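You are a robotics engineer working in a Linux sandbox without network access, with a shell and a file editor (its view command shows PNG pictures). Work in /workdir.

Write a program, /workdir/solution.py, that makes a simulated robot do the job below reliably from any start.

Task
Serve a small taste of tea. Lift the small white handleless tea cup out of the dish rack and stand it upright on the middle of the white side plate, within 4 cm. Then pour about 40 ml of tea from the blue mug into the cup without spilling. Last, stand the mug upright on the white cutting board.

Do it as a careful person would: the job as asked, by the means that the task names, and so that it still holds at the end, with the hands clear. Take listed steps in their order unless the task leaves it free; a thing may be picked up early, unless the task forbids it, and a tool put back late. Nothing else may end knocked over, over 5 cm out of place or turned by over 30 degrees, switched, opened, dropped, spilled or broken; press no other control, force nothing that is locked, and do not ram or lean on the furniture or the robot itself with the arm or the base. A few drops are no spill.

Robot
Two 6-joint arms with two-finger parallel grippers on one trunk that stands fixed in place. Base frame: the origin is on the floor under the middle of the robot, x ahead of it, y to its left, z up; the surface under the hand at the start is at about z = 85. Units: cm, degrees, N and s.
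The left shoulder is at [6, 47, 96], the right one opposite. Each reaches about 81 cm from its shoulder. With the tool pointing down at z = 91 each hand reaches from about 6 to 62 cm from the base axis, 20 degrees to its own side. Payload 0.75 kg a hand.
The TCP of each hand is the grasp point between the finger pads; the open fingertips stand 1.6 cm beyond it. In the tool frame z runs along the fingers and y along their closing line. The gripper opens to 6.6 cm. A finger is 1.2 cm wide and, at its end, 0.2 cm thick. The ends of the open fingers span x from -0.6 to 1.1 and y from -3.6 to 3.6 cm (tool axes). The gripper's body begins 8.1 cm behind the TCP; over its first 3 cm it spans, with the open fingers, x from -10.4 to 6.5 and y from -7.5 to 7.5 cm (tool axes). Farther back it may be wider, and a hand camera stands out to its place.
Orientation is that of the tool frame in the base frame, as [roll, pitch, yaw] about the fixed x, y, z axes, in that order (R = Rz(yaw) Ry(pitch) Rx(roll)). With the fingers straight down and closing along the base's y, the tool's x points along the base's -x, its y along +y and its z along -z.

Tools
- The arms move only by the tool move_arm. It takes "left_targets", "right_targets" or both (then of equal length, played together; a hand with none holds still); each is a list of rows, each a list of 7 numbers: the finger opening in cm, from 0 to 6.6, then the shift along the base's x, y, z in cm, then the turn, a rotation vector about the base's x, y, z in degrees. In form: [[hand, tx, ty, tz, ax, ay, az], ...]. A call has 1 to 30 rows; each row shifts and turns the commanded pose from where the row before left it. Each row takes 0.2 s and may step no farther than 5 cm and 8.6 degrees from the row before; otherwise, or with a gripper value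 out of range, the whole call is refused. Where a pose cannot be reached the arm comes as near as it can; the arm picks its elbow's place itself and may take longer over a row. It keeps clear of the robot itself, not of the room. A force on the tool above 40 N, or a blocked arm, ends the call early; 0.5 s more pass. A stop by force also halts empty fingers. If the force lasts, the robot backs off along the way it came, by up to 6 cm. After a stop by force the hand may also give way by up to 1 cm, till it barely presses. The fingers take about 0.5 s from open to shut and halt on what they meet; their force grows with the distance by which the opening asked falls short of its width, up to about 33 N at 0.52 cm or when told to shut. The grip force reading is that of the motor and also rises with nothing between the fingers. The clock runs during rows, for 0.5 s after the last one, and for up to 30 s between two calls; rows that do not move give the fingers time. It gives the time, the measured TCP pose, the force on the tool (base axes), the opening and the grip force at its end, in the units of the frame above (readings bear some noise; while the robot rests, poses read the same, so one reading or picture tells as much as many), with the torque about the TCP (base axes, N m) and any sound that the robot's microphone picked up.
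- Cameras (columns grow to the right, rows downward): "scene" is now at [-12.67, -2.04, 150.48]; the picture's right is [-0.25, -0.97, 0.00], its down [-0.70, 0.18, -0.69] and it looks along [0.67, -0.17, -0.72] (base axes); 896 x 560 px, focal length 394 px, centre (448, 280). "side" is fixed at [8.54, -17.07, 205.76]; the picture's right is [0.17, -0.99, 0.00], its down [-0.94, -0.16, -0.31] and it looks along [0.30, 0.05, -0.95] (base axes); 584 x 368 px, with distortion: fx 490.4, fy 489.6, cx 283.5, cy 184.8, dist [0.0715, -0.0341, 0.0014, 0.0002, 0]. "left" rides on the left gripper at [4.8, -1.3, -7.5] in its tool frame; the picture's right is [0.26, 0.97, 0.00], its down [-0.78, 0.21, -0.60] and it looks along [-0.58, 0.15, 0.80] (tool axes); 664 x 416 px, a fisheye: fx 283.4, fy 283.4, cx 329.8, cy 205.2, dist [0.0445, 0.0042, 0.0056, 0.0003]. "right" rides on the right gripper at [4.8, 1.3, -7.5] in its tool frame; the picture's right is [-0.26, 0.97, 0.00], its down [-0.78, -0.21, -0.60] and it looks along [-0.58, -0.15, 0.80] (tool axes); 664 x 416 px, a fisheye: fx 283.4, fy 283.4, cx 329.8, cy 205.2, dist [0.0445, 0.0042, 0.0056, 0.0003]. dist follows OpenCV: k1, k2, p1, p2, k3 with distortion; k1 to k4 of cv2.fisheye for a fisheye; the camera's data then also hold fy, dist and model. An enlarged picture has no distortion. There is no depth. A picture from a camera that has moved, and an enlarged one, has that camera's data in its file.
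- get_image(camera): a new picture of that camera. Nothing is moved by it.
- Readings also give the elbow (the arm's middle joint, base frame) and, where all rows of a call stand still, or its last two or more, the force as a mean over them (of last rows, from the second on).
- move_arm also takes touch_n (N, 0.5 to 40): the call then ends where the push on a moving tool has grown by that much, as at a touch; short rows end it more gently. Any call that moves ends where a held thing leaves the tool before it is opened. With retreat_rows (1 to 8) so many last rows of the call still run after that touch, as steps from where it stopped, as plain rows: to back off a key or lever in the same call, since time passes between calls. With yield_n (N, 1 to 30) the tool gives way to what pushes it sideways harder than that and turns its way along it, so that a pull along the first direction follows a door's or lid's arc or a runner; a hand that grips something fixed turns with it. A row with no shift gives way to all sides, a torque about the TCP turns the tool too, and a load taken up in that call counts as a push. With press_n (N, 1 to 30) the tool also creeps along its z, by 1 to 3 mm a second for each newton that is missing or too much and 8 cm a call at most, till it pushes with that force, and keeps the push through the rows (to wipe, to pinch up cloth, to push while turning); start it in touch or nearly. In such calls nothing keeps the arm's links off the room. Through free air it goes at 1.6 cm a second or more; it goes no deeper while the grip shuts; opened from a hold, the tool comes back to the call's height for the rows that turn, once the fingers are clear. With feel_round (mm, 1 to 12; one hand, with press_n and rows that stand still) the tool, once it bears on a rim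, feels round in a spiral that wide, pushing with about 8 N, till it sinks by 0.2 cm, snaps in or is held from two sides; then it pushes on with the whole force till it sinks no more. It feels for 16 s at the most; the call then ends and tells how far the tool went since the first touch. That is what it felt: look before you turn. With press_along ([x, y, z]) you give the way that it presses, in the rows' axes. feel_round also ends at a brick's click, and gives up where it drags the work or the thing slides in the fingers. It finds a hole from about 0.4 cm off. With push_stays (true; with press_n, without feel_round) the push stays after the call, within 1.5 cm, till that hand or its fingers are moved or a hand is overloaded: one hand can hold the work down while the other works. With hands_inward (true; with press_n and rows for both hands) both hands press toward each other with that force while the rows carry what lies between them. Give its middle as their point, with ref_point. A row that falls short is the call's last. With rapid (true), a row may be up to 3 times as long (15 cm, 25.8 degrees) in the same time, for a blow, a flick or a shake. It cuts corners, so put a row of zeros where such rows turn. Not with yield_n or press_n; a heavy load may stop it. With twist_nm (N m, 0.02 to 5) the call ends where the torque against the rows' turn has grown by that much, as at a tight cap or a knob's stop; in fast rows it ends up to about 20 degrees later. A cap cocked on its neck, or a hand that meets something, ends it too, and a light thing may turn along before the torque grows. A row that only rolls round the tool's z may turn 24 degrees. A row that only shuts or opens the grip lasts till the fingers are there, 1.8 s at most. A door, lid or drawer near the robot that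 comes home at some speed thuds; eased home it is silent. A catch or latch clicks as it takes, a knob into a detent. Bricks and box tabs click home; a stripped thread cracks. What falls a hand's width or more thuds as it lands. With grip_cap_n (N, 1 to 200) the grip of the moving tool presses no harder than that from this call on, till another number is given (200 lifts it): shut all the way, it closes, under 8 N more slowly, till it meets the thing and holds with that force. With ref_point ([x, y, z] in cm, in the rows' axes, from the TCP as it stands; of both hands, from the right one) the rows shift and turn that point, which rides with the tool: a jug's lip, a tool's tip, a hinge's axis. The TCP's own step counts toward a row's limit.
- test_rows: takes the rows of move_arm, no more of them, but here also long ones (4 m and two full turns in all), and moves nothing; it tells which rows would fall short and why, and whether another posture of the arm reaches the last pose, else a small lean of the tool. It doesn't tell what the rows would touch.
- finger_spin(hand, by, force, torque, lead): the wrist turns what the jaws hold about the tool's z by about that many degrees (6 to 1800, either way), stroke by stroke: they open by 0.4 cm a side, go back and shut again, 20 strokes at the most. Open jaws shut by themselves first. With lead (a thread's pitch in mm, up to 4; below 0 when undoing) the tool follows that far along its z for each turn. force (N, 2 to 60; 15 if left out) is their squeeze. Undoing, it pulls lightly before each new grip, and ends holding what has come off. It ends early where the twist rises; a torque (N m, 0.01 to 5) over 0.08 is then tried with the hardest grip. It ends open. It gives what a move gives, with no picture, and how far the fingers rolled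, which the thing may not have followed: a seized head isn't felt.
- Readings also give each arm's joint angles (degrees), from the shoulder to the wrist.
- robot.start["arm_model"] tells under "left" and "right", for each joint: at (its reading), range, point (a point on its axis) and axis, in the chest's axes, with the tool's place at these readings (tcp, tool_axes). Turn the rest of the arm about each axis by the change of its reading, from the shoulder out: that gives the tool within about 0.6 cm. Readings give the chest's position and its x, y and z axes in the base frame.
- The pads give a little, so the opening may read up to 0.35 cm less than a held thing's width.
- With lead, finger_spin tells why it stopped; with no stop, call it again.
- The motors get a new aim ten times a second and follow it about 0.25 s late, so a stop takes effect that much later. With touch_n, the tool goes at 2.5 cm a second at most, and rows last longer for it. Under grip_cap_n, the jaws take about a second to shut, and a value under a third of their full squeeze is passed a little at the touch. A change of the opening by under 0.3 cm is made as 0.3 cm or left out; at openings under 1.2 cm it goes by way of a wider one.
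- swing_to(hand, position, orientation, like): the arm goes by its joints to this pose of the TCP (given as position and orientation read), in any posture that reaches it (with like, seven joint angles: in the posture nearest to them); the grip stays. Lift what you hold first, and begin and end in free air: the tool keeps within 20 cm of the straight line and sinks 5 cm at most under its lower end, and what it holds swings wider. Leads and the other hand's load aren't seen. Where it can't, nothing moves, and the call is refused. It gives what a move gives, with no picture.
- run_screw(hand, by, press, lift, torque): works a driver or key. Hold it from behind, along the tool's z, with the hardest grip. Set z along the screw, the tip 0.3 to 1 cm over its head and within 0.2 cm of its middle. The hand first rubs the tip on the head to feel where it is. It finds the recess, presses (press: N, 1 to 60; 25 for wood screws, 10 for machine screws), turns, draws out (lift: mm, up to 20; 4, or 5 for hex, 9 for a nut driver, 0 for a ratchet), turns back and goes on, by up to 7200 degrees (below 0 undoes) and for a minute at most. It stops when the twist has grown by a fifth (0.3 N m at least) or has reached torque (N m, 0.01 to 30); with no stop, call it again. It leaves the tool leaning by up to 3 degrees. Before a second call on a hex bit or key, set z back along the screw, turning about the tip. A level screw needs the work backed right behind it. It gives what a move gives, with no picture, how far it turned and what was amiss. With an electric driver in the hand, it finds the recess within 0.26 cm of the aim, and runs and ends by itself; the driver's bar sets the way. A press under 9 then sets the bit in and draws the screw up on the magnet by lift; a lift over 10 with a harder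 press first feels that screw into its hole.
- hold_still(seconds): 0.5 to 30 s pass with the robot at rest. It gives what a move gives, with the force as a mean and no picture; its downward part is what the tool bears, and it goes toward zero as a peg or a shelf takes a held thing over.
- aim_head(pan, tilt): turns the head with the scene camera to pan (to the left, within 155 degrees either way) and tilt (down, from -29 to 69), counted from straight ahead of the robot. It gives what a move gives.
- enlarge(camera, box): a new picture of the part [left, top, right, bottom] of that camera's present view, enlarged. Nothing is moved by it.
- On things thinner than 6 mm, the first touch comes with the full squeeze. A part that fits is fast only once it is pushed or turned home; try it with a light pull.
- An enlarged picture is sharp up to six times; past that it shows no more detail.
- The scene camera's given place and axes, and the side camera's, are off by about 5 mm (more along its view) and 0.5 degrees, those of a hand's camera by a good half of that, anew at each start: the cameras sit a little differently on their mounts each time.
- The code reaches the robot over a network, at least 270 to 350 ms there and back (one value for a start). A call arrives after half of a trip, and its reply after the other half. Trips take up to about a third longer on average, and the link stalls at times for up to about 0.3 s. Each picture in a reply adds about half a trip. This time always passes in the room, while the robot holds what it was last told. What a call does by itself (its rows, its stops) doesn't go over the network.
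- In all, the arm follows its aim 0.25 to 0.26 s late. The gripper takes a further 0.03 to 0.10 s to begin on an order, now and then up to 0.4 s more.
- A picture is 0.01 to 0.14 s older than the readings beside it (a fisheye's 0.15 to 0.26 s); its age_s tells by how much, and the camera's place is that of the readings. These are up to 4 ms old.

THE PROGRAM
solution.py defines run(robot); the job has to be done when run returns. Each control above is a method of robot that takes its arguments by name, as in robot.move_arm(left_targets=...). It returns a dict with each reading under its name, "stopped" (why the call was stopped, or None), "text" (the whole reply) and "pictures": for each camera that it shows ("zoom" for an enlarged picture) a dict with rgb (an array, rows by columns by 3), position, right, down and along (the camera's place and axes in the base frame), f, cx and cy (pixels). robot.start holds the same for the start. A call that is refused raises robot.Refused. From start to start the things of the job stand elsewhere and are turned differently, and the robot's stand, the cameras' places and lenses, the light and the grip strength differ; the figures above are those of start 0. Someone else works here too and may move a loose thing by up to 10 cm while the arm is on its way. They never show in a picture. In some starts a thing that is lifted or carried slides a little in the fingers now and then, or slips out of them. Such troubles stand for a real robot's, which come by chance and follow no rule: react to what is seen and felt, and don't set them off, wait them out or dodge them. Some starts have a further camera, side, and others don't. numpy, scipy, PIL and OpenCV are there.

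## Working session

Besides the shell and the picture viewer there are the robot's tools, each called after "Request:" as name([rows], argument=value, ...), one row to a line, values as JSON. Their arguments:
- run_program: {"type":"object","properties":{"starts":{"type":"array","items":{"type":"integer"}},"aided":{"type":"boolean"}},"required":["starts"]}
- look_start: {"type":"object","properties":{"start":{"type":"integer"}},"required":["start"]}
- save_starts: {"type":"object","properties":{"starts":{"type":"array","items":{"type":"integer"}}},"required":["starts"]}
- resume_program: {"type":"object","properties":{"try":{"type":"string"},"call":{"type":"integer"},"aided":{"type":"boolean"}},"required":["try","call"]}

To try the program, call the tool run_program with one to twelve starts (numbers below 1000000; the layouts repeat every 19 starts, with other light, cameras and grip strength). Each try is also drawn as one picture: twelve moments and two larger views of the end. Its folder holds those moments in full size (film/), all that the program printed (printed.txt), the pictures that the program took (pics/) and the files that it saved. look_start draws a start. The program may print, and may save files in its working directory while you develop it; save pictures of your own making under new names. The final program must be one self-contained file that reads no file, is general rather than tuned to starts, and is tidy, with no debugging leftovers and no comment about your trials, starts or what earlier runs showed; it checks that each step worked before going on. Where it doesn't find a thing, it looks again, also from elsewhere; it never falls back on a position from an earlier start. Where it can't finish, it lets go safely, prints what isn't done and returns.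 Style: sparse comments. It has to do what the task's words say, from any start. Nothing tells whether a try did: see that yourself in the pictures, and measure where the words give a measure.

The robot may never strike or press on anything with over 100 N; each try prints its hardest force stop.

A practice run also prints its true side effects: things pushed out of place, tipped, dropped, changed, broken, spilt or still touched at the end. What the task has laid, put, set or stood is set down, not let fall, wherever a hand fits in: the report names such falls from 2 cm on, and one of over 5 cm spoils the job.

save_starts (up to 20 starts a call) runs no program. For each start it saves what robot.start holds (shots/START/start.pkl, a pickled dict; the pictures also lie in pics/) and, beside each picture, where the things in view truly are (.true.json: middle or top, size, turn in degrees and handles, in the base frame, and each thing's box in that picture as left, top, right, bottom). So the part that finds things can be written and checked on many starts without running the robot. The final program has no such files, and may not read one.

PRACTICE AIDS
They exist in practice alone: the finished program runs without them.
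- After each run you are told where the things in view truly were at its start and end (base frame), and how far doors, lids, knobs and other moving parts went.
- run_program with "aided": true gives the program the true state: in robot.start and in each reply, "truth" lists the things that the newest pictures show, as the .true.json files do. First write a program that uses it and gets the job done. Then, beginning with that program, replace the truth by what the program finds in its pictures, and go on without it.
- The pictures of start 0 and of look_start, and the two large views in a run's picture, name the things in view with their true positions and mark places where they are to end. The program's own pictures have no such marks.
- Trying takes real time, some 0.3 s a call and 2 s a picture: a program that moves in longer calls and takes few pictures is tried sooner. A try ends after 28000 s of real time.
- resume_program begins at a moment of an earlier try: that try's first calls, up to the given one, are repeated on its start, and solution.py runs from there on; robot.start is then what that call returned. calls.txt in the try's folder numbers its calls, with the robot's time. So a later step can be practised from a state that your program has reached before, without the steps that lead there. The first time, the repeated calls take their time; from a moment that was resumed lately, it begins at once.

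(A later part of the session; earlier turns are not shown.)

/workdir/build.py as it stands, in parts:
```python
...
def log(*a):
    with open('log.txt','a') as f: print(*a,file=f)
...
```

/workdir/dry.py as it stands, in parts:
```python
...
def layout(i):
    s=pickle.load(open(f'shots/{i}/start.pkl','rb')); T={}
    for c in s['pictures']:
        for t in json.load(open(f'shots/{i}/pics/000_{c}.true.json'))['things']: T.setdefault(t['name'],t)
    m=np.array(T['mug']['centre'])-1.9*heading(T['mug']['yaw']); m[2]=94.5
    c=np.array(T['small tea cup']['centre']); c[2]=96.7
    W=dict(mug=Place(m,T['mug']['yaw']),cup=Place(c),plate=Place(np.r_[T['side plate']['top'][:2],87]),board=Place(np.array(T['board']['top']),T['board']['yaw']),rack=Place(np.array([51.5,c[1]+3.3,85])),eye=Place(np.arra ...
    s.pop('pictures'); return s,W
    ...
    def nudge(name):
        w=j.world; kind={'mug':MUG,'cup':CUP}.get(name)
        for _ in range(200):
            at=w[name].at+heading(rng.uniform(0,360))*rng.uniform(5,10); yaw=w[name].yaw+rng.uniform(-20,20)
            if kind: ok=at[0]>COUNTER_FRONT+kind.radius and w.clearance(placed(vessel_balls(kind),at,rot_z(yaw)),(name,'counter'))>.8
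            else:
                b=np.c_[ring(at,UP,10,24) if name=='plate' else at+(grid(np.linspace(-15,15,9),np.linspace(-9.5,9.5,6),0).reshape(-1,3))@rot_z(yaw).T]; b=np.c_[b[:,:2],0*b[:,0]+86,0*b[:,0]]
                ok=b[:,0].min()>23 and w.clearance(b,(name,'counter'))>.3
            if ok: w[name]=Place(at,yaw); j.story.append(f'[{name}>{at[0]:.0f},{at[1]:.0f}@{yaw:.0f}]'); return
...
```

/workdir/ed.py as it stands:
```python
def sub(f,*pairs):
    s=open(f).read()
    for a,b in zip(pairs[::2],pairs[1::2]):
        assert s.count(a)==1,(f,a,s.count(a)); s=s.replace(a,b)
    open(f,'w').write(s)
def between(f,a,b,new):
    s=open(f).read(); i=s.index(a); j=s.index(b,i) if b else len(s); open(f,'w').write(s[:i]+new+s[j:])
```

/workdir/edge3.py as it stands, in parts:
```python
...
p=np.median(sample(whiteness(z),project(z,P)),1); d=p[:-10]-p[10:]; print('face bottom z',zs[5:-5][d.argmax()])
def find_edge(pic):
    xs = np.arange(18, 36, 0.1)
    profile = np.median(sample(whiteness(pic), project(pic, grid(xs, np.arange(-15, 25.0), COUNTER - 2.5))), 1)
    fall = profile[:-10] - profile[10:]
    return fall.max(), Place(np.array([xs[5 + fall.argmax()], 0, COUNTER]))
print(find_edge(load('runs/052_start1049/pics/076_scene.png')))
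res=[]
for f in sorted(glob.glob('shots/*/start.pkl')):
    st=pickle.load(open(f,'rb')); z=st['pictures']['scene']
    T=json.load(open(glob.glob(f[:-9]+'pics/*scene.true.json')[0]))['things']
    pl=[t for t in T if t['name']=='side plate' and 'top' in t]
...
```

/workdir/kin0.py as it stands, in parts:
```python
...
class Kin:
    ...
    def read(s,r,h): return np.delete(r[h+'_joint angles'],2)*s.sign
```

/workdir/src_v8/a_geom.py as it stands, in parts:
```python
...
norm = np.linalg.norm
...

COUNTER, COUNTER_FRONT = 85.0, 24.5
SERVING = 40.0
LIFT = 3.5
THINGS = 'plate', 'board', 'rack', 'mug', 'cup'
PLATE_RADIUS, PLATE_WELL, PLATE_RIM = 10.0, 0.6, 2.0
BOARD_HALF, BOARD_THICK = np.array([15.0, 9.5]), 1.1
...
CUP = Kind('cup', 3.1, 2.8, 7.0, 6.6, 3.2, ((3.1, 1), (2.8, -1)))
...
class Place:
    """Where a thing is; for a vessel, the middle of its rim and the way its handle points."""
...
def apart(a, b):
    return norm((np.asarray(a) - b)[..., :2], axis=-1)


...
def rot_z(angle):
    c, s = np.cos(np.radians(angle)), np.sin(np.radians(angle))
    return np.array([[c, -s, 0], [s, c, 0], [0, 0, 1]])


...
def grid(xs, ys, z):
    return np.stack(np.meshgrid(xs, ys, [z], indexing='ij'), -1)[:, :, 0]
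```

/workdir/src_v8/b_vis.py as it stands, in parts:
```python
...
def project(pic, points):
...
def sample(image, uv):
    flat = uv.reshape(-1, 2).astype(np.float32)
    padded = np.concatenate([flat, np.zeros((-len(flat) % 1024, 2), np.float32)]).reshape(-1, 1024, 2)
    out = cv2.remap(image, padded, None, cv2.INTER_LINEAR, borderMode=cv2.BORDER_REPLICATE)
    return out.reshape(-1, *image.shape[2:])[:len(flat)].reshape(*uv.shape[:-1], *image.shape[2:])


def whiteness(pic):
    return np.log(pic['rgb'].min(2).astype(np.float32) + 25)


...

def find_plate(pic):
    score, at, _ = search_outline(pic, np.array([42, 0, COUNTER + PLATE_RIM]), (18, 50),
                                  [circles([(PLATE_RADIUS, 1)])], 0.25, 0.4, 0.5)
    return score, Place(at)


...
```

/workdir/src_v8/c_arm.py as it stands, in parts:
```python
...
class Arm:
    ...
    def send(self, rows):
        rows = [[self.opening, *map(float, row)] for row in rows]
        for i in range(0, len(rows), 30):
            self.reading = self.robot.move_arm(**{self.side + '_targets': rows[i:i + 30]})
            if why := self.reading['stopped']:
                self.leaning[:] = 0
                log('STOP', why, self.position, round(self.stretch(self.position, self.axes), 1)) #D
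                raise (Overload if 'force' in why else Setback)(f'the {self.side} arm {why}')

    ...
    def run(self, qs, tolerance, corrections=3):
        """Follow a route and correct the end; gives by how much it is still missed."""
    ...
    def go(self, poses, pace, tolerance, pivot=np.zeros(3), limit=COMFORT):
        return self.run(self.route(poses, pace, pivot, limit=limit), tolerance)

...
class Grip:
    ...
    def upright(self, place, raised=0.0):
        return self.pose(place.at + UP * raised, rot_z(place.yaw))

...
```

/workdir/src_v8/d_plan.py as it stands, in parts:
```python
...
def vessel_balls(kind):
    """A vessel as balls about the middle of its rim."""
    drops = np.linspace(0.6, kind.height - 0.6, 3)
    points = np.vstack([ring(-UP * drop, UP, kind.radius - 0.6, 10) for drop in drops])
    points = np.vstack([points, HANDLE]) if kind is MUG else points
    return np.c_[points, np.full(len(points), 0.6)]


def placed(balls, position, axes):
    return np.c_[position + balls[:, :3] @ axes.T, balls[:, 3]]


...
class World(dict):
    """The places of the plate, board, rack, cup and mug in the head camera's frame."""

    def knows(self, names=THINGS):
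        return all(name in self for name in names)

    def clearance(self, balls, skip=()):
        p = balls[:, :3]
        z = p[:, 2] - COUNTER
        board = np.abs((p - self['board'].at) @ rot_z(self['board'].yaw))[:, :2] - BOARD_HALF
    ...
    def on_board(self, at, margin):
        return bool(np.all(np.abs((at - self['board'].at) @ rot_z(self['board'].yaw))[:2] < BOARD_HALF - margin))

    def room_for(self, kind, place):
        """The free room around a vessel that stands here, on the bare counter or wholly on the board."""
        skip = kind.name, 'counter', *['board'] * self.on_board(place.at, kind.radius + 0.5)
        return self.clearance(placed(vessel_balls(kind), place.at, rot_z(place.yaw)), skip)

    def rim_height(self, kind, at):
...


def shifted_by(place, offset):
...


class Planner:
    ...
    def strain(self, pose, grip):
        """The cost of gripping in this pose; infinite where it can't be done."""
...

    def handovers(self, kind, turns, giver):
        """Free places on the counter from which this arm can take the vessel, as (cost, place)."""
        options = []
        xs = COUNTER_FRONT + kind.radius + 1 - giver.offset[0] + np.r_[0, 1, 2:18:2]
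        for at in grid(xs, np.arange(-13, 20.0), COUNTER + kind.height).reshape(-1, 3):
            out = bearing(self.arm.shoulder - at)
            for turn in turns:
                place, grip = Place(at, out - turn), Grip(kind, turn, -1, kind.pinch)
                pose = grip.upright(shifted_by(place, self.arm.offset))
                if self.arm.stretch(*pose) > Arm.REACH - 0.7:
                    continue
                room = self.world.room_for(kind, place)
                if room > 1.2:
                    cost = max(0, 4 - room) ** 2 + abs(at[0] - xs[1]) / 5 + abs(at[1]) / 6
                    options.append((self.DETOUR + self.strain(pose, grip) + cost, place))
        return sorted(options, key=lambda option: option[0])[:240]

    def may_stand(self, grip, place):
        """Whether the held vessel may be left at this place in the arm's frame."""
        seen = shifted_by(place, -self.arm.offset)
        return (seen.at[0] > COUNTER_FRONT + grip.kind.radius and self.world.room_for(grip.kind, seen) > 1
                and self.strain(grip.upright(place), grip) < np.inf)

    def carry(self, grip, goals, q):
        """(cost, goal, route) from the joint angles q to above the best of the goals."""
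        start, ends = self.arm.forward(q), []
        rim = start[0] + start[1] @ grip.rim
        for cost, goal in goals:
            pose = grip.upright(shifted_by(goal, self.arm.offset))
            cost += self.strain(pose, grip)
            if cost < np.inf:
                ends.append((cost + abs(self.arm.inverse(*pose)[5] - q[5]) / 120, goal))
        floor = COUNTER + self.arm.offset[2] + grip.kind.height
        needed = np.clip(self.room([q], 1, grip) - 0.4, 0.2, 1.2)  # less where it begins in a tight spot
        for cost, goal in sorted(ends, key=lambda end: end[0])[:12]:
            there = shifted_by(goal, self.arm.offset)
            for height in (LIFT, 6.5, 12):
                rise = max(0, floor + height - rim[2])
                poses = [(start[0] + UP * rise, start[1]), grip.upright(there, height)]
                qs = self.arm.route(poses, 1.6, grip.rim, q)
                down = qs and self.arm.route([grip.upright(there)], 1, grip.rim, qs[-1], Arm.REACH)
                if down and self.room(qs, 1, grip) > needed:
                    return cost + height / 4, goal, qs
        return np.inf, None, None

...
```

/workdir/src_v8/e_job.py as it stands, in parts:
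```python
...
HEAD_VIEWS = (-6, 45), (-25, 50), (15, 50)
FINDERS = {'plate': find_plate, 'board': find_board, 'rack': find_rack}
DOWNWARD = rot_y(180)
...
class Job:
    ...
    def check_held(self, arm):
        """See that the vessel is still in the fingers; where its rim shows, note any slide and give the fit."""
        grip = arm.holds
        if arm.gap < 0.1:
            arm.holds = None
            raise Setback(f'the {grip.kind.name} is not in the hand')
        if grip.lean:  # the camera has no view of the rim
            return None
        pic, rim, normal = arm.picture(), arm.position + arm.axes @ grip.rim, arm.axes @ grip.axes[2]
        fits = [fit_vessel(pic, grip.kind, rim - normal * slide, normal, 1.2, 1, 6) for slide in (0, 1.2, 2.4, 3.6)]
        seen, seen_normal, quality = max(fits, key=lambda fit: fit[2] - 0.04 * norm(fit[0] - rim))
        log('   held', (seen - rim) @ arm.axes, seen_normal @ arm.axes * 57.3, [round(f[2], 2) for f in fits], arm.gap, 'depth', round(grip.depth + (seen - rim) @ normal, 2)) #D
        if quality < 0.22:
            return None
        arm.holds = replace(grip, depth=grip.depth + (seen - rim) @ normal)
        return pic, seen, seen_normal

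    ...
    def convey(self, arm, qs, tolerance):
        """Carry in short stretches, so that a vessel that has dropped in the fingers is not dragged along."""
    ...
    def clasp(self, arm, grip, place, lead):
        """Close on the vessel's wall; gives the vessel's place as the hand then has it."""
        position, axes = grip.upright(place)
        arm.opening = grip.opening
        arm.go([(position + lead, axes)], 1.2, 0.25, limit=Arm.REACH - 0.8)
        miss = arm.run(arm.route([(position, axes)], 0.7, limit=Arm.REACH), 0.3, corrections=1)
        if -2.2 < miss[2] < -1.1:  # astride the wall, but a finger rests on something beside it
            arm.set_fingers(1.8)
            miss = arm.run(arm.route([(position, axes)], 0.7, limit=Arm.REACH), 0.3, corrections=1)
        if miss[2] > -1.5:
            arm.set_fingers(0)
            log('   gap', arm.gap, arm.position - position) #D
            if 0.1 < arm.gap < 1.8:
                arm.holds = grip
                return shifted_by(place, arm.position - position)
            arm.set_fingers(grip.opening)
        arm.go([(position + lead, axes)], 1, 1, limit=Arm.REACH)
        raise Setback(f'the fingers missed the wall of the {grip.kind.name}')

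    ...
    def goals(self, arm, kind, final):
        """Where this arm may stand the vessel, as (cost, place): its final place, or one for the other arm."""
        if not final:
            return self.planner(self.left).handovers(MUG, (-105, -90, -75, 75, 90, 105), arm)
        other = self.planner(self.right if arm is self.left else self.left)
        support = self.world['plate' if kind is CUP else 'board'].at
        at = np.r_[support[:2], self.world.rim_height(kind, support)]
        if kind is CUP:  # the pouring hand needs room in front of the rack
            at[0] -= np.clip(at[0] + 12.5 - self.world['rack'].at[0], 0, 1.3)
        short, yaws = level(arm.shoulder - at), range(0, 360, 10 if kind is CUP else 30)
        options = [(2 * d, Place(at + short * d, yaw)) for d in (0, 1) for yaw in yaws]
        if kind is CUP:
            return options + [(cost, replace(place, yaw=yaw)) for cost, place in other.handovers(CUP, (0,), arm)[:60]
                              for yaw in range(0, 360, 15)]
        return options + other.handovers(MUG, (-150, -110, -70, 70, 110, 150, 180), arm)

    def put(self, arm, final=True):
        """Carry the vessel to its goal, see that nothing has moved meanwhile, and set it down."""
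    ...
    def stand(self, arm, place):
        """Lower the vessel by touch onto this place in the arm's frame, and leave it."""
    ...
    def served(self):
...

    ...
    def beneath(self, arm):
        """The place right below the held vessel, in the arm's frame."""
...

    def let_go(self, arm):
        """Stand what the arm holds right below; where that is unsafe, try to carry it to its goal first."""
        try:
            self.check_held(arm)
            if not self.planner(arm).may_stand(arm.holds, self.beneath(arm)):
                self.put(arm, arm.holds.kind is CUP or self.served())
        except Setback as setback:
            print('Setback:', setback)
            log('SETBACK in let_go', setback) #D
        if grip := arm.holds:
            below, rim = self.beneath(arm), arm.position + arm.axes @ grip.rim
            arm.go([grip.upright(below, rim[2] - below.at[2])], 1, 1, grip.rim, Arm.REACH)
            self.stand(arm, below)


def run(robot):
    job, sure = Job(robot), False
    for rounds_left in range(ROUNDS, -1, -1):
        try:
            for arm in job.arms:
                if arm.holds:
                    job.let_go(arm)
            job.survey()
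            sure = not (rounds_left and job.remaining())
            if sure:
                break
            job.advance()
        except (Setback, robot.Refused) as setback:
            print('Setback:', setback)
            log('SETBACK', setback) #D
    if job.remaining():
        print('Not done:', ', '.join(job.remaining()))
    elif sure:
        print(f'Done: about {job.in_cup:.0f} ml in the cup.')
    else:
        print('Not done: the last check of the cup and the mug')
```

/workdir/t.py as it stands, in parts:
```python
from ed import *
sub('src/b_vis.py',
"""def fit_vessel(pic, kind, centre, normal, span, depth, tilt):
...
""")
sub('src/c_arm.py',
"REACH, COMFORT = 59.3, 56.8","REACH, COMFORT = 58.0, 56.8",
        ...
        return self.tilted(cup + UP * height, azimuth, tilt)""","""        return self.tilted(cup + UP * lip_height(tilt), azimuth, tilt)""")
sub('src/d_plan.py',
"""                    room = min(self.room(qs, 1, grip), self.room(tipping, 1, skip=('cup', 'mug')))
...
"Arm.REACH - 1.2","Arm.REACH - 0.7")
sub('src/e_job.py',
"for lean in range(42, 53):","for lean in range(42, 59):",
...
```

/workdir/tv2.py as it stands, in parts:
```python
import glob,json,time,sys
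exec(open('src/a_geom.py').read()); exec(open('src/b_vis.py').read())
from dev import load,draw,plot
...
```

```bash
cd /workdir; cat > /tmp/p1.py <<'E'
from ed import *
sub('src/a_geom.py','COUNTER, COUNTER_FRONT = 85.0, 24.5','COUNTER, COUNTER_THICK = 85.0, 3.0',
 "THINGS = 'plate', 'board', 'rack', 'mug', 'cup'","THINGS = 'edge', 'plate', 'board', 'rack', 'mug', 'cup'")
sub('src/b_vis.py','def find_plate(pic):','''def find_edge(pic):
    """The counter's front edge, from where its dark face ends above the pale doors."""
    xs = np.arange(18, 36, 0.1)
    strip = grid(xs, np.arange(-15, 25.0), COUNTER - COUNTER_THICK)
    profile = np.median(sample(whiteness(pic), project(pic, strip)), 1)
    fall = profile[:-10] - profile[10:]
    return fall.max(), Place(np.array([xs[5 + fall.argmax()], 0, COUNTER]))


def find_plate(pic):''')
sub('src/c_arm.py',"""            if why := self.reading['stopped']:
                self.leaning[:] = 0
""","""            if why := self.reading['stopped']:
                self.leaning[:] = 0
                self.holds = self.holds if self.gap > EMPTY_GAP else None
""")
sub('src/a_geom.py','LIFT = 3.5\n','LIFT = 3.5\nEMPTY_GAP = 0.1\n')
sub('src/d_plan.py','''    """The places of the plate, board, rack, cup and mug in the head camera's frame."""''',
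 '''    """The places of the things on the counter, and of its edge, in the head camera's frame."""''',
'''        """The free room around a vessel that stands here, on the bare counter or wholly on the board."""
        skip = kind.name, 'counter', *['board'] * self.on_board(place.at, kind.radius + 0.5)
        return self.clearance(placed(vessel_balls(kind), place.at, rot_z(place.yaw)), skip)
''','''        """The free room around a vessel that stands here, on the bare counter or well within its own support."""
        skip = [kind.name, 'counter']
        skip += ['board'] * self.on_board(place.at, kind.radius + 0.5)
        skip += ['plate'] * (kind is CUP and bool(apart(place.at, self['plate'].at) < 2))
        to_edge = place.at[0] - self['edge'].at[0] - kind.radius
        return min(to_edge, self.clearance(placed(vessel_balls(kind), place.at, rot_z(place.yaw)), skip))
''',
'''    def handovers(self, kind, turns, giver):''','''    def handovers(self, kind, turns):''',
'''        xs = COUNTER_FRONT + kind.radius + 1 - giver.offset[0] + np.r_[0, 1, 2:18:2]
''','''        xs = self.world['edge'].at[0] + kind.radius + np.r_[1.5:5, 6:19:2]
''',
'''max(0, 4 - room) ** 2 + abs(at[0] - xs[1]) / 5 + abs(at[1]) / 6''','''max(0, 4 - room) ** 2 + abs(at[0] - xs[2]) / 5 + abs(at[1]) / 6''',
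'''        seen = shifted_by(place, -self.arm.offset)
        return (seen.at[0] > COUNTER_FRONT + grip.kind.radius and self.world.room_for(grip.kind, seen) > 1
                and self.strain(grip.upright(place), grip) < np.inf)

    def carry(self, grip, goals, q):
''','''        return (self.world.room_for(grip.kind, shifted_by(place, -self.arm.offset)) > 0.8
                and self.strain(grip.upright(place), grip) < np.inf)

    def refuges(self, kind, below):
        """Free places around this one in the arm's frame, as (cost, place)."""
        options, centre = [], below.at - self.arm.offset
        for at in centre + grid(*[np.arange(-15, 15.1, 1.25)] * 2, 0).reshape(-1, 3):
            place = Place(np.r_[at[:2], self.world.rim_height(kind, at)], below.yaw)
            if (room := self.world.room_for(kind, place)) > 1.5:
                options.append((apart(at, centre) + max(0, 2.5 - room), place))
        return options

    def carry(self, grip, goals, q, heights=(LIFT, 6.5, 12)):
''',
'for height in (LIFT, 6.5, 12):','for height in heights:')
sub('src/e_job.py',"FINDERS = {'plate'","FINDERS = {'edge': find_edge, 'plate'",
"(-105, -90, -75, 75, 90, 105), arm)","(-105, -90, -75, 75, 90, 105))",
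"other.handovers(CUP, (0,), arm)","other.handovers(CUP, (0,))",
"70, 110, 150, 180), arm)","70, 110, 150, 180))",
"        if arm.gap < 0.1:\n","        if arm.gap <= EMPTY_GAP:\n",
"if 0.1 < arm.gap < 1.8:","if EMPTY_GAP < arm.gap < 1.8:")
between('src/e_job.py','    def let_go(self, arm):','def run(robot):','''    def retreat(self, arm):
        """Bring the held vessel over the nearest place where it may be left, no higher than need be."""
        self.check_held(arm)
        planner, grip, below = self.planner(arm), arm.holds, self.beneath(arm)
        if planner.may_stand(grip, below):
            return
        if grip.lean:
            return self.put(arm, grip.kind is CUP or self.served())
        _, goal, qs = planner.carry(grip, planner.refuges(grip.kind, below), arm.joints, (1, LIFT, 6.5, 12))
        log('refuge', grip, round(_, 1), below, goal) #D
        self.convey(arm, qs, 0.6)

    def let_go(self, arm):
        """Set down what the arm holds as soon as that is safe."""
        for _ in range(3):
            try:
                if arm.holds:
                    self.retreat(arm)
                break
            except Setback as setback:
                print('Setback:', setback)
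                log('SETBACK in let_go', setback) #D
        if grip := arm.holds:
            below, rim = self.beneath(arm), arm.position + arm.axes @ grip.rim
            arm.go([grip.upright(below, rim[2] - below.at[2])], 1, 1, grip.rim, Arm.REACH)
            self.stand(arm, below)


''')
sub('dry.py',"eye=Place(","edge=Place(np.array([26.,0,85])),eye=Place(","at[0]>COUNTER_FRONT+kind.radius","at[0]>w['edge'].at[0]+kind.radius")
E
PYTHONPATH=. python3 /tmp/p1.py && python3 build.py && (for j in "" -j8 -j3; do python3 dry.py $j > /tmp/dry$j.txt 2>&1 & done; wait; cat /tmp/dry.txt /tmp/dry-j8.txt /tmp/dry-j3.txt | cut -c1-260); nproc
```

```text
0 r:cup(132,1,L42)->35,9@20 r:mug(-126,-1)->31,-6@-169 SETBACK no way to carry the mug [('pour', 1248), ('put', 1136), ('convey', 1034)] rows 320 room (-2.4, 'clasp', 'take', 1) 5s ['the mug on the board']
1 r:cup(132,1,L42)->38,15@30 r:mug(82,-1)->33,-2@-166 l:mug(-75,-1)->33,-1@169 r:mug(60,1)->37,-31@150 rows 486 room (-2.4, 'clasp', 'take', 1) 11s 
2 r:cup(132,1,L42)->38,12@20 r:mug(148,-1)->33,-5@-167 l:mug(-75,-1)->33,-5@167 r:mug(60,1)->40,-46@120 rows 497 room (-2.4, 'clasp', 'take', 1) 10s 
3 r:cup(132,1,L42)->36,11@20 r:mug(104,1)->33,-5@28 l:mug(90,-1)->33,-5@27 r:mug(-82,-1)->42,-44@-30 rows 468 room (-2.4, 'clasp', 'take', 1) 10s 
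4 r:cup(132,1,L42)->43,5@60 l:cup(60,-1)->36,24@70 l:mug(-120,-1)->33,1@-50 r:mug(-82,1)->40,-37@-90 rows 454 room (-2.4, 'clasp', 'take', 2) 9s 
5 r:cup(132,1,L42)->32,6@-30 l:cup(210,-1)->35,21@-20 l:mug(120,-1)->33,0@60 r:mug(-148,-1)->38,-40@0 rows 473 room (-2.4, 'clasp', 'take', 2) 11s 
6 r:cup(132,1,L42)->36,15@30 r:mug(-60,1)->33,-2@-136 l:mug(-105,-1)->33,-2@-51 r:mug(-148,1)->41,-42@-90 rows 456 room (-2.4, 'clasp', 'take', 1) 10s 
7 r:cup(132,1,L42)->34,0@15 l:cup(150,-1)->38,18@30 r:mug(170,1)->34,0@31 l:mug(90,-1)->34,0@29 r:mug(-170,1)->41,-34@0 rows 556 room (-2.4, 'clasp', 'take', 2) 23s 
8 r:cup(132,1,L42)->33,6@0 l:cup(60,1)->35,23@20 l:mug(-120,-1)->33,1@-50 r:mug(-82,1)->47,-40@-90 rows 474 room (-2.4, 'clasp', 'take', 2) 15s 
9 r:cup(132,1,L42)->38,15@30 r:mug(-60,1)->33,-1@-135 l:mug(-90,-1)->33,-1@169 r:mug(82,-1)->40,-41@120 rows 482 room (-2.4, 'clasp', 'take', 1) 10s 
10 r:cup(132,1,L42)->37,14@30 r:mug(126,1)->33,-3@29 l:mug(90,-1)->33,-3@28 r:mug(-82,-1)->42,-41@-30 rows 471 room (-2.4, 'clasp', 'take', 1) 10s 
11 r:cup(132,1,L42)->32,11@0 l:cup(180,-1)->37,25@20 l:mug(-60,-1)->34,0@169 r:mug(104,-1)->35,-34@120 rows 503 room (-2.4, 'clasp', 'take', 2) 9s 
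12 r:cup(132,1,L42)->39,11@20 r:mug(-60,-1)->33,-5@13 l:mug(105,-1)->33,-5@-13 r:mug(-60,-1)->36,-39@-60 rows 474 room (-2.4, 'clasp', 'take', 1) 10s 
13 r:cup(132,1,L42)->33,4@-15 l:cup(180,-1)->39,19@0 r:mug(82,-1)->34,0@-164 l:mug(-60,-1)->34,0@169 r:mug(104,-1)->38,-34@120 rows 541 room (-2.4, 'clasp', 'take', 2) 18s 
14 r:cup(132,1,L42)->34,0@15 l:cup(150,-1)->37,18@30 r:mug(82,-1)->34,0@-164 l:mug(-75,-1)->33,0@170 r:mug(60,1)->41,-47@120 rows 558 room (-2.4, 'clasp', 'take', 2) 27s 
15 r:cup(132,1,L51)->33,1@-45 l:cup(150,1)->37,22@-20 r:mug(60,1)->34,0@-164 l:mug(-60,-1)->34,0@169 r:mug(104,-1)->40,-36@120 rows 560 room (-2.4, 'clasp', 'take', 2) 22s 
16 r:cup(132,1,L42)->36,11@20 r:mug(170,-1)->32,-5@-168 SETBACK no way to carry the mug [('pour', 1248), ('put', 1136), ('convey', 1034)] rows 304 room (-2.4, 'clasp', 'take', 1) 5s ['the mug on the board']
17 r:cup(132,1,L42)->33,0@15 l:cup(150,-1)->39,25@40 r:mug(170,1)->34,0@46 l:mug(120,-1)->33,0@60 r:mug(148,1)->40,-36@30 rows 528 room (-2.4, 'clasp', 'take', 2) 28s 
18 r:cup(132,1,L42)->38,14@30 r:mug(126,1)->33,-3@29 l:mug(90,-1)->33,-3@28 r:mug(-104,-1)->44,-39@-30 rows 469 room (-2.4, 'clasp', 'take', 1) 11s 
0 r:cup(132,1,L42)->34,9@20 r:mug(-126,-1)->31,-6@-169 SETBACK no way to carry the mug [('pour', 1248), ('put', 1136), ('convey', 1034)] rows 321 room (-2.4, 'clasp', 'take', 1) 5s ['the mug on the board']
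1 r:cup(132,1,L42)->38,15@20 r:mug(60,-1)->34,-1@-166 l:mug(-60,-1)->33,-1@169 r:mug(60,1)->37,-30@150 rows 478 room (-2.4, 'clasp', 'take', 1) 10s 
2 r:cup(132,1,L42)->38,11@20 r:mug(126,-1)->34,-5@-153 l:mug(-90,-1)->33,-4@167 r:mug(60,1)->41,-46@120 rows 507 room (-2.4, 'clasp', 'take', 1) 11s 
3 r:cup(132,1,L42)->36,12@20 r:mug(126,1)->33,-3@26 SETBACK no way to carry the mug [('pour', 1248), ('put', 1136), ('convey', 1034)] rows 317 room (-2.4, 'clasp', 'take', 1) 5s ['the mug on the board']
4 r:cup(132,1,L42)->43,4@60 l:cup(60,-1)->36,24@70 l:mug(-120,-1)->33,1@-49 r:mug(-82,1)->41,-36@-90 rows 458 room (-2.4, 'clasp', 'take', 2) 9s 
5 r:cup(132,1,L42)->31,6@-30 l:cup(60,1)->34,20@-10 l:mug(120,-1)->33,0@59 r:mug(-148,-1)->38,-40@0 rows 471 room (-2.4, 'clasp', 'take', 2) 10s 
6 r:cup(132,1,L42)->35,15@20 r:mug(-82,1)->33,-3@-136 l:mug(-105,-1)->34,-2@-52 r:mug(-148,1)->40,-43@-90 rows 455 room (-2.4, 'clasp', 'take', 1) 10s 
7 r:cup(132,1,L42)->34,-0@15 l:cup(150,-1)->37,18@30 r:mug(170,1)->35,-0@30 l:mug(90,-1)->34,0@30 r:mug(170,1)->41,-35@0 rows 556 room (-2.4, 'clasp', 'take', 2) 26s 
8 r:cup(132,1,L42)->33,6@0 l:cup(60,1)->35,24@20 l:mug(-120,-1)->34,1@-49 r:mug(-104,1)->47,-40@-90 rows 469 room (-2.4, 'clasp', 'take', 2) 14s 
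9 r:cup(132,1,L42)->39,15@20 r:mug(-60,1)->34,-1@-136 l:mug(-105,-1)->33,-1@-49 r:mug(-104,1)->40,-41@-90 rows 458 room (-2.4, 'clasp', 'take', 1) 11s 
10 r:cup(132,1,L42)->37,13@20 r:mug(126,1)->34,-3@29 l:mug(90,-1)->34,-3@28 r:mug(-82,-1)->42,-42@-30 rows 473 room (-2.4, 'clasp', 'take', 1) 9s 
11 r:cup(132,1,L42)->32,12@0 l:cup(180,-1)->37,24@20 l:mug(-60,-1)->33,-1@169 r:mug(82,-1)->35,-33@120 rows 500 room (-2.4, 'clasp', 'take', 2) 9s 
12 r:cup(132,1,L42)->40,10@20 r:mug(-60,-1)->34,-5@13 l:mug(105,-1)->33,-4@-12 r:mug(-60,-1)->37,-39@-60 rows 478 room (-2.4, 'clasp', 'take', 1) 11s 
13 r:cup(132,1,L42)->34,4@-45 l:cup(210,-1)->40,19@-30 r:mug(82,-1)->35,-0@-164 l:mug(-75,-1)->34,-1@170 r:mug(104,-1)->39,-33@120 rows 551 room (-2.4, 'clasp', 'take', 2) 17s 
14 r:cup(132,1,L42)->34,0@15 l:cup(150,-1)->37,17@30 r:mug(82,-1)->34,0@-166 l:mug(-60,-1)->34,-0@170 r:mug(60,1)->41,-47@120 rows 552 room (-2.4, 'clasp', 'take', 2) 25s 
15 r:cup(132,1,L49)->33,2@-45 l:cup(240,-1)->36,23@-30 r:mug(60,1)->34,1@-163 l:mug(-60,-1)->34,1@168 r:mug(82,-1)->39,-36@120 rows 566 room (-2.4, 'clasp', 'take', 2) 22s 
16 r:cup(132,1,L42)->37,12@20 r:mug(-60,1)->33,-4@-152 SETBACK no way to carry the mug [('pour', 1248), ('put', 1136), ('convey', 1034)] rows 308 room (-2.4, 'clasp', 'take', 1) 5s ['the mug on the board']
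17 r:cup(132,1,L42)->32,3@15 l:cup(180,-1)->40,26@40 r:mug(148,1)->34,-0@46 l:mug(75,-1)->34,-0@90 r:mug(104,1)->40,-36@60 rows 534 room (-2.4, 'clasp', 'take', 2) 31s 
18 r:cup(132,1,L42)->38,14@20 r:mug(126,1)->33,-3@27 l:mug(90,-1)->33,-4@29 r:mug(-104,-1)->43,-39@-30 rows 470 room (-2.4, 'clasp', 'take', 1) 14s 
0 r:cup(132,1,L42)->35,8@20 r:mug(-126,-1)->32,-7@-171 SETBACK no way to carry the mug [('pour', 1248), ('put', 1136), ('convey', 1034)] rows 322 room (-2.4, 'clasp', 'take', 1) 5s ['the mug on the board']
1 r:cup(132,1,L42)->37,14@20 r:mug(82,-1)->33,-3@-166 l:mug(-75,-1)->33,-2@169 r:mug(148,-1)->37,-32@120 rows 469 room (-2.4, 'clasp', 'take', 1) 11s 
2 r:cup(132,1,L42)->38,11@20 r:mug(148,-1)->32,-4@-168 SETBACK no way to carry the mug [('pour', 1248), ('put', 1136), ('convey', 1034)] rows 319 room (-2.4, 'clasp', 'take', 1) 6s ['the mug on the board']
3 r:cup(132,1,L42)->36,12@20 r:mug(104,1)->33,-4@28 SETBACK no way to carry the mug [('pour', 1248), ('put', 1136), ('convey', 1034)] rows 312 room (-2.4, 'clasp', 'take', 1) 5s ['the mug on the board']
4 r:cup(132,1,L42)->39,7@-15 l:cup(150,-1)->36,24@0 l:mug(-120,-1)->33,0@-50 r:mug(-104,1)->41,-37@-90 rows 438 room (-2.4, 'clasp', 'take', 2) 11s 
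5 r:cup(132,1,L42)->32,7@-30 l:cup(60,1)->34,21@-10 l:mug(120,-1)->33,0@60 r:mug(-148,-1)->38,-39@0 rows 472 room (-2.4, 'clasp', 'take', 2) 10s 
6 r:cup(132,1,L42)->35,15@20 r:mug(-82,1)->33,-3@-135 l:mug(-105,-1)->34,-1@-52 r:mug(-148,1)->40,-42@-90 rows 458 room (-2.4, 'clasp', 'take', 1) 10s 
7 r:cup(132,1,L42)->34,0@15 l:cup(150,-1)->38,18@30 r:mug(170,1)->35,-1@30 l:mug(90,-1)->34,0@29 r:mug(170,1)->41,-35@0 rows 551 room (-2.4, 'clasp', 'take', 2) 24s 
8 r:cup(132,1,L42)->33,5@0 l:cup(60,1)->35,23@20 l:mug(-120,-1)->34,1@-51 r:mug(-104,1)->47,-40@-90 rows 466 room (-2.4, 'clasp', 'take', 2) 16s 
9 r:cup(132,1,L42)->39,15@20 r:mug(-60,1)->34,-1@-136 l:mug(-75,-1)->33,-1@170 r:mug(104,-1)->40,-41@120 rows 471 room (-2.4, 'clasp', 'take', 1) 12s 
10 r:cup(132,1,L42)->37,14@30 r:mug(148,1)->34,-2@30 l:mug(90,-1)->33,-3@27 r:mug(-82,-1)->42,-41@-30 rows 476 room (-2.4, 'clasp', 'take', 1) 12s 
11 r:cup(132,1,L42)->31,11@-15 l:cup(180,-1)->37,25@0 l:mug(-60,-1)->34,-1@168 r:mug(104,-1)->35,-34@120 rows 503 room (-2.4, 'clasp', 'take', 2) 11s 
12 r:cup(132,1,L42)->39,11@20 r:mug(-60,-1)->32,-3@13 l:mug(120,-1)->33,-5@-13 r:mug(-60,-1)->36,-38@-60 rows 464 room (-2.4, 'clasp', 'take', 1) 11s 
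13 r:cup(132,1,L42)->33,4@-15 l:cup(180,-1)->39,18@0 r:mug(82,-1)->35,-1@-165 l:mug(-75,-1)->33,-1@171 r:mug(126,-1)->39,-34@120 rows 545 room (-2.4, 'clasp', 'take', 2) 21s 
14 r:cup(132,1,L42)->32,-0@15 l:cup(120,-1)->38,17@30 r:mug(82,-1)->33,-0@-164 l:mug(-75,-1)->34,-1@169 r:mug(60,1)->40,-46@120 rows 566 room (-2.4, 'clasp', 'take', 2) 33s 
15 r:cup(132,1,L53)->32,1@-45 l:cup(150,1)->36,22@-20 r:mug(60,1)->33,1@-165 l:mug(-60,-1)->34,1@169 r:mug(82,-1)->39,-36@120 rows 564 room (-2.4, 'clasp', 'take', 2) 25s 
16 r:cup(132,1,L42)->36,12@20 r:mug(-60,1)->33,-4@-153 SETBACK no way to carry the mug [('pour', 1248), ('put', 1136), ('convey', 1034)] rows 310 room (-2.4, 'clasp', 'take', 1) 6s ['the mug on the board']
17 r:cup(132,1,L42)->33,2@15 l:cup(180,-1)->40,25@40 r:mug(170,1)->34,-0@46 l:mug(75,-1)->34,-0@90 r:mug(104,1)->40,-36@60 rows 537 room (-2.4, 'clasp', 'take', 2) 28s 
18 r:cup(132,1,L42)->38,14@20 r:mug(126,1)->34,-3@29 l:mug(90,-1)->33,-3@28 r:mug(-104,-1)->44,-40@-30 rows 468 room (-2.4, 'clasp', 'take', 1) 9s 
2
```

```bash
cd /workdir; cat > /tmp/p2.py <<'E'
from ed import *
sub('src/d_plan.py',
"""        to_edge = place.at[0] - self['edge'].at[0] - kind.radius
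""","""        to_edge = place.at[0] - self['edge'].at[0] - EDGE_MARGIN
""",
"""self.world['edge'].at[0] + kind.radius + np.r_[1.5:5, 6:19:2]""","""self.world['edge'].at[0] + EDGE_MARGIN + np.r_[1.3:5, 6:19:2]""",
"""        return sorted(options, key=lambda option: option[0])[:240]""","""        return sorted(options, key=lambda option: option[0])""",
"""        for cost, goal in goals:
            pose""","""        for cost, goal in sorted(goals, key=lambda option: option[0]):
            if len(ends) > 200:
                break
            pose""")
sub('src/a_geom.py','LIFT = 3.5\n','LIFT, EDGE_MARGIN = 3.5, 3.2\n')
E
PYTHONPATH=. python3 /tmp/p2.py && python3 build.py && (for j in "" -j3; do python3 dry.py $j > /tmp/dry$j.txt 2>&1 & done; wait; cat /tmp/dry.txt  /tmp/dry-j3.txt | sed -E 's/rows.*\) ([0-9]+s)/\1/' | cut -c1-260)
```

```text
0 r:cup(132,1,L42)->35,9@20 r:mug(-148,-1)->32,-6@-154 l:mug(-90,-1)->32,-6@168 r:mug(148,-1)->38,-40@120 6s 
1 r:cup(132,1,L42)->38,15@30 r:mug(82,-1)->34,-2@-166 l:mug(-75,-1)->32,-1@170 r:mug(60,1)->37,-31@150 8s 
2 r:cup(132,1,L42)->38,12@20 r:mug(148,-1)->32,-4@-153 l:mug(-90,-1)->32,-4@168 r:mug(60,1)->40,-46@120 8s 
3 r:cup(132,1,L42)->36,11@20 r:mug(82,1)->32,-5@27 l:mug(90,-1)->32,-5@28 r:mug(-82,-1)->42,-44@-30 7s 
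4 r:cup(132,1,L42)->43,5@60 l:cup(60,-1)->36,24@70 l:mug(-120,-1)->34,1@-50 r:mug(-82,1)->40,-37@-90 9s 
5 r:cup(132,1,L42)->32,6@-30 l:cup(210,-1)->35,21@-10 l:mug(120,-1)->34,0@60 r:mug(-148,-1)->38,-40@0 9s 
6 r:cup(132,1,L42)->36,15@30 r:mug(-60,1)->32,-2@-137 l:mug(-105,-1)->32,-1@-50 r:mug(-126,1)->41,-42@-90 9s 
7 r:cup(132,1,L42)->34,0@15 l:cup(150,-1)->38,18@30 r:mug(170,1)->34,0@30 l:mug(90,-1)->34,0@30 r:mug(170,1)->41,-34@0 13s 
8 r:cup(132,1,L42)->32,5@15 l:cup(180,-1)->35,23@30 l:mug(-120,-1)->34,1@-50 r:mug(-82,1)->47,-40@-90 10s 
9 r:cup(132,1,L42)->38,15@30 r:mug(-60,1)->34,-1@-135 l:mug(-90,-1)->32,0@-49 r:mug(-126,1)->40,-41@-90 10s 
10 r:cup(132,1,L42)->37,14@30 r:mug(126,1)->32,-3@28 l:mug(90,-1)->32,-3@29 r:mug(-82,-1)->42,-41@-30 8s 
11 r:cup(132,1,L42)->32,11@0 l:cup(180,-1)->37,25@20 l:mug(-60,-1)->34,0@170 r:mug(104,-1)->35,-34@120 8s 
12 r:cup(132,1,L42)->39,11@20 r:mug(-60,-1)->32,-4@12 l:mug(105,-1)->32,-4@-12 r:mug(-60,-1)->36,-39@-60 8s 
13 r:cup(132,1,L42)->32,4@-15 l:cup(180,-1)->39,19@0 r:mug(82,-1)->34,0@-165 l:mug(-75,-1)->32,3@-48 r:mug(-60,-1)->38,-34@-90 13s 
14 r:cup(132,1,L42)->34,0@15 l:cup(150,-1)->37,18@30 r:mug(82,-1)->34,0@-165 l:mug(-75,-1)->34,0@170 r:mug(60,1)->41,-47@120 13s 
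15 r:cup(132,1,L51)->34,2@-45 l:cup(240,-1)->37,22@-30 r:mug(60,1)->34,0@-165 l:mug(-60,-1)->34,0@170 r:mug(104,-1)->40,-36@120 12s 
16 r:cup(132,1,L42)->36,11@20 r:mug(148,-1)->32,-5@-153 l:mug(-90,-1)->32,-4@169 r:mug(-170,-1)->37,-34@120 7s 
17 r:cup(132,1,L42)->34,1@15 l:cup(150,-1)->39,25@40 r:mug(148,1)->34,0@45 l:mug(120,-1)->34,0@60 r:mug(148,1)->40,-36@30 15s 
18 r:cup(132,1,L42)->38,14@30 r:mug(126,1)->32,-3@28 l:mug(90,-1)->32,-3@29 r:mug(-104,-1)->44,-39@-30 10s 
0 r:cup(132,1,L42)->35,8@20 r:mug(-126,-1)->31,-6@-171 l:mug(-75,-1)->31,-7@169 r:mug(148,-1)->38,-40@120 7s 
1 r:cup(132,1,L42)->37,14@20 r:mug(82,-1)->33,-3@-166 l:mug(-75,-1)->32,-1@170 r:mug(148,-1)->37,-32@120 8s 
2 r:cup(132,1,L42)->38,11@20 r:mug(148,-1)->32,-5@-169 l:mug(-75,-1)->33,-4@169 r:mug(60,1)->40,-46@120 7s 
3 r:cup(132,1,L42)->36,12@20 r:mug(104,1)->32,-4@27 l:mug(90,-1)->33,-6@26 r:mug(-82,-1)->42,-43@-30 7s 
4 r:cup(132,1,L42)->44,4@60 l:cup(60,-1)->36,24@70 l:mug(-120,-1)->33,0@-50 r:mug(-104,1)->41,-37@-90 9s 
5 r:cup(132,1,L42)->32,7@-30 l:cup(60,1)->34,21@-10 l:mug(120,-1)->33,0@60 r:mug(-148,-1)->38,-39@0 9s 
6 r:cup(132,1,L42)->35,15@20 r:mug(-60,1)->33,-3@-135 l:mug(-105,-1)->33,-1@-51 r:mug(-148,1)->40,-42@-90 9s 
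7 r:cup(132,1,L42)->34,0@15 l:cup(150,-1)->38,18@30 r:mug(170,1)->34,-1@29 l:mug(90,-1)->33,0@30 r:mug(170,1)->41,-35@0 13s 
8 r:cup(132,1,L42)->33,5@0 l:cup(180,-1)->35,23@20 l:mug(-120,-1)->34,1@-51 r:mug(-104,1)->47,-40@-90 10s 
9 r:cup(132,1,L42)->39,15@20 r:mug(-60,1)->34,-2@-137 l:mug(-105,-1)->32,0@-48 r:mug(-126,1)->40,-41@-90 10s 
10 r:cup(132,1,L42)->37,14@30 r:mug(148,1)->33,-2@14 l:mug(105,-1)->32,-3@28 r:mug(-82,-1)->42,-41@-30 8s 
11 r:cup(132,1,L42)->33,10@-15 l:cup(30,1)->37,25@0 l:mug(-60,-1)->33,-1@169 r:mug(126,-1)->35,-34@120 8s 
12 r:cup(132,1,L42)->39,11@20 r:mug(-60,-1)->32,-4@12 l:mug(105,-1)->32,-5@-13 r:mug(-60,-1)->36,-38@-60 8s 
13 r:cup(132,1,L42)->33,4@-15 l:cup(180,-1)->39,18@0 r:mug(104,-1)->34,-1@-166 l:mug(-60,-1)->33,-1@171 r:mug(126,-1)->39,-34@120 12s 
14 r:cup(132,1,L42)->33,-0@15 l:cup(120,-1)->38,17@30 r:mug(82,-1)->33,-0@-164 l:mug(-75,-1)->34,-0@170 r:mug(60,1)->40,-46@120 12s 
15 r:cup(132,1,L53)->33,2@-45 l:cup(240,-1)->36,22@-30 r:mug(60,1)->33,1@-165 l:mug(-60,-1)->33,1@170 r:mug(82,-1)->39,-36@120 13s 
16 r:cup(132,1,L42)->36,12@20 r:mug(-60,1)->33,-5@-153 l:mug(-90,-1)->31,-5@170 r:mug(-170,-1)->38,-33@120 7s 
17 r:cup(132,1,L42)->34,2@15 l:cup(150,-1)->40,25@40 r:mug(148,1)->34,-0@45 l:mug(120,-1)->34,1@61 r:mug(148,1)->40,-36@30 15s 
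18 r:cup(132,1,L42)->38,14@20 r:mug(148,1)->33,-2@14 l:mug(105,-1)->34,-3@28 r:mug(-104,-1)->44,-40@-30 10s 
```

```bash
cd /workdir; (for j in "-j8" "-j5 -mmug" "-j6 -mplate"; do python3 dry.py $j > "/tmp/dry${j// /}.txt" 2>&1; done & for j in "-j9" "-j7 -mcup" "-j10 -mplate"; do python3 dry.py $j > "/tmp/dry${j// /}.txt" 2>&1; done; wait); for f in /tmp/dry-j8.txt /tmp/dry-j9.txt /tmp/dry-j5-mmug.txt /tmp/dry-j6-mplate.txt /tmp/dry-j7-mcup.txt /tmp/dry-j10-mplate.txt; do echo $f $(wc -l < $f); grep -E "SETB|\['|Trace|Error" $f | sed -E 's/rows.*\) ([0-9]+s)/\1/' | cut -c1-300; done
```

```text
Still running in the background as job /tmp/bash_jobs.1000/010c23bf3613 (pid 14483).
```

```bash
cat /tmp/bash_jobs.1000/010c23bf3613/stdout
```

```text
/tmp/dry-j8.txt 19
/tmp/dry-j9.txt 19
/tmp/dry-j5-mmug.txt 19
/tmp/dry-j6-mplate.txt 19
0 [plate>38,5@19] r:cup(132,1,L42)->38,4@10 SETBACK no way to move the mug [('transfer', 1168)] 3s ['the tea in the cup', 'the mug on the board']
2 [plate>38,5@-20] r:cup(132,1,L42)->40,4@10 SETBACK no way to move the mug [('transfer', 1168)] 3s ['the tea in the cup', 'the mug on the board']
3 [plate>41,3@13] r:cup(132,1,L42)->39,2@10 SETBACK no way to move the mug [('transfer', 1168)] 3s ['the tea in the cup', 'the mug on the board']
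10 [plate>38,6@10] r:cup(132,1,L42)->39,6@10 SETBACK no way to move the mug [('transfer', 1168)] 3s ['the tea in the cup', 'the mug on the board']
17 [plate>38,34@12] r:cup(132,1,L42)->33,2@15 l:cup(150,-1)->37,35@50 r:mug(148,1)->33,-0@46 SETBACK no way to carry the mug [('pour', 1250), ('put', 1138), ('convey', 1036)] 11s ['the mug on the board']
/tmp/dry-j7-mcup.txt 19
0 r:cup(132,1,L42)->35,9@20 SETBACK no way to move the mug [('transfer', 1168)] 2s ['the tea in the cup', 'the mug on the board']
/tmp/dry-j10-mplate.txt 19
0 [plate>41,-0@-14] r:cup(132,1,L42)->39,1@-20 SETBACK no way to move the mug [('transfer', 1168)] 5s ['the tea in the cup', 'the mug on the board']
10 [plate>34,7@11] r:cup(132,1,L42)->35,7@20 SETBACK no way to move the mug [('transfer', 1168)] 3s ['the tea in the cup', 'the mug on the board']
```

```bash
cd /workdir; cat > jumps.py <<'E'
import glob,re,numpy as np
np.set_printoptions(precision=1,suppress=True)
def vec(s): return np.array([float(v) for v in s.split()])
n=0
for f in sorted(glob.glob('runs/0[2-5]*/log.txt')):
    L=open(f).read().splitlines(); last={}; n+=1; out=[]; step=0
    for l in L:
        if l.startswith('STEP'): step+=1
        m=re.match(r'\s+(plate|board|rack) (\S+) \[(.*)\]@',l)
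        if m and float(m[2])>.8:
            v=vec(m[3])
            if m[1] in last and np.linalg.norm(v-last[m[1]])>2: out.append(f'{m[1]} {last[m[1]][:2]}->{v[:2]} step {step}')
            last[m[1]]=v
        if 'SETBACK' in l and ('not where' in l or 'shifted' in l): out.append(l[8:]+f' step {step}')
    if out: print(f[5:-8],'L',int(re.search(r'start(\d+)',f)[1])%19,out[:4])
print(n)
E
python3 jumps.py; grep -c "not where\|shifted" runs/0[3-5]*/printed.txt | grep -v ":0"
```

```text
024_start1 L 1 ['the cup is not where it was step 3']
024_start11 L 11 ['the cup has shifted step 1']
024_start15 L 15 ['the cup has shifted step 1']
024_start7 L 7 ['the cup is not where it was step 2']
026_start102 L 7 ['the cup is not where it was step 2']
026_start109 L 14 ['the cup is not where it was step 2']
027_start122 L 8 ['plate [35.5 23.8]->[35.2 25.8] step 0', 'plate [35.2 25.8]->[35.5 23.8] step 0']
027_start125 L 11 ['plate [35.8 25.8]->[34.5 23. ] step 0']
027_start127 L 13 ['plate [38.5 19.2]->[36.8 17.2] step 0', 'plate [36.8 17.2]->[38.5 19.2] step 0']
029_start161 L 9 ['the cup is not where it was step 2']
035_start184 L 13 ['the cup is not where it was step 2']
035_start185 L 14 ['the cup is not where it was step 2']
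035_start186 L 15 ['the cup is not where it was step 2']
037_start1002 L 14 ['the cup is not where it was step 2']
037_start1003 L 15 ['the cup is not where it was step 2']
045_start1022 L 15 ['the cup is not where it was step 2']
045_start1031 L 5 ['the cup is not where it was step 3']
047_start1033 L 7 ['the cup is not where it was step 4']
153
runs/035_start184/printed.txt:1
runs/035_start185/printed.txt:1
runs/035_start186/printed.txt:1
runs/037_start1002/printed.txt:1
runs/037_start1003/printed.txt:1
runs/045_start1022/printed.txt:1
runs/045_start1031/printed.txt:1
runs/046_start1033/printed.txt:17
runs/047_start1033/printed.txt:1
runs/052_start1052/printed.txt:1
```

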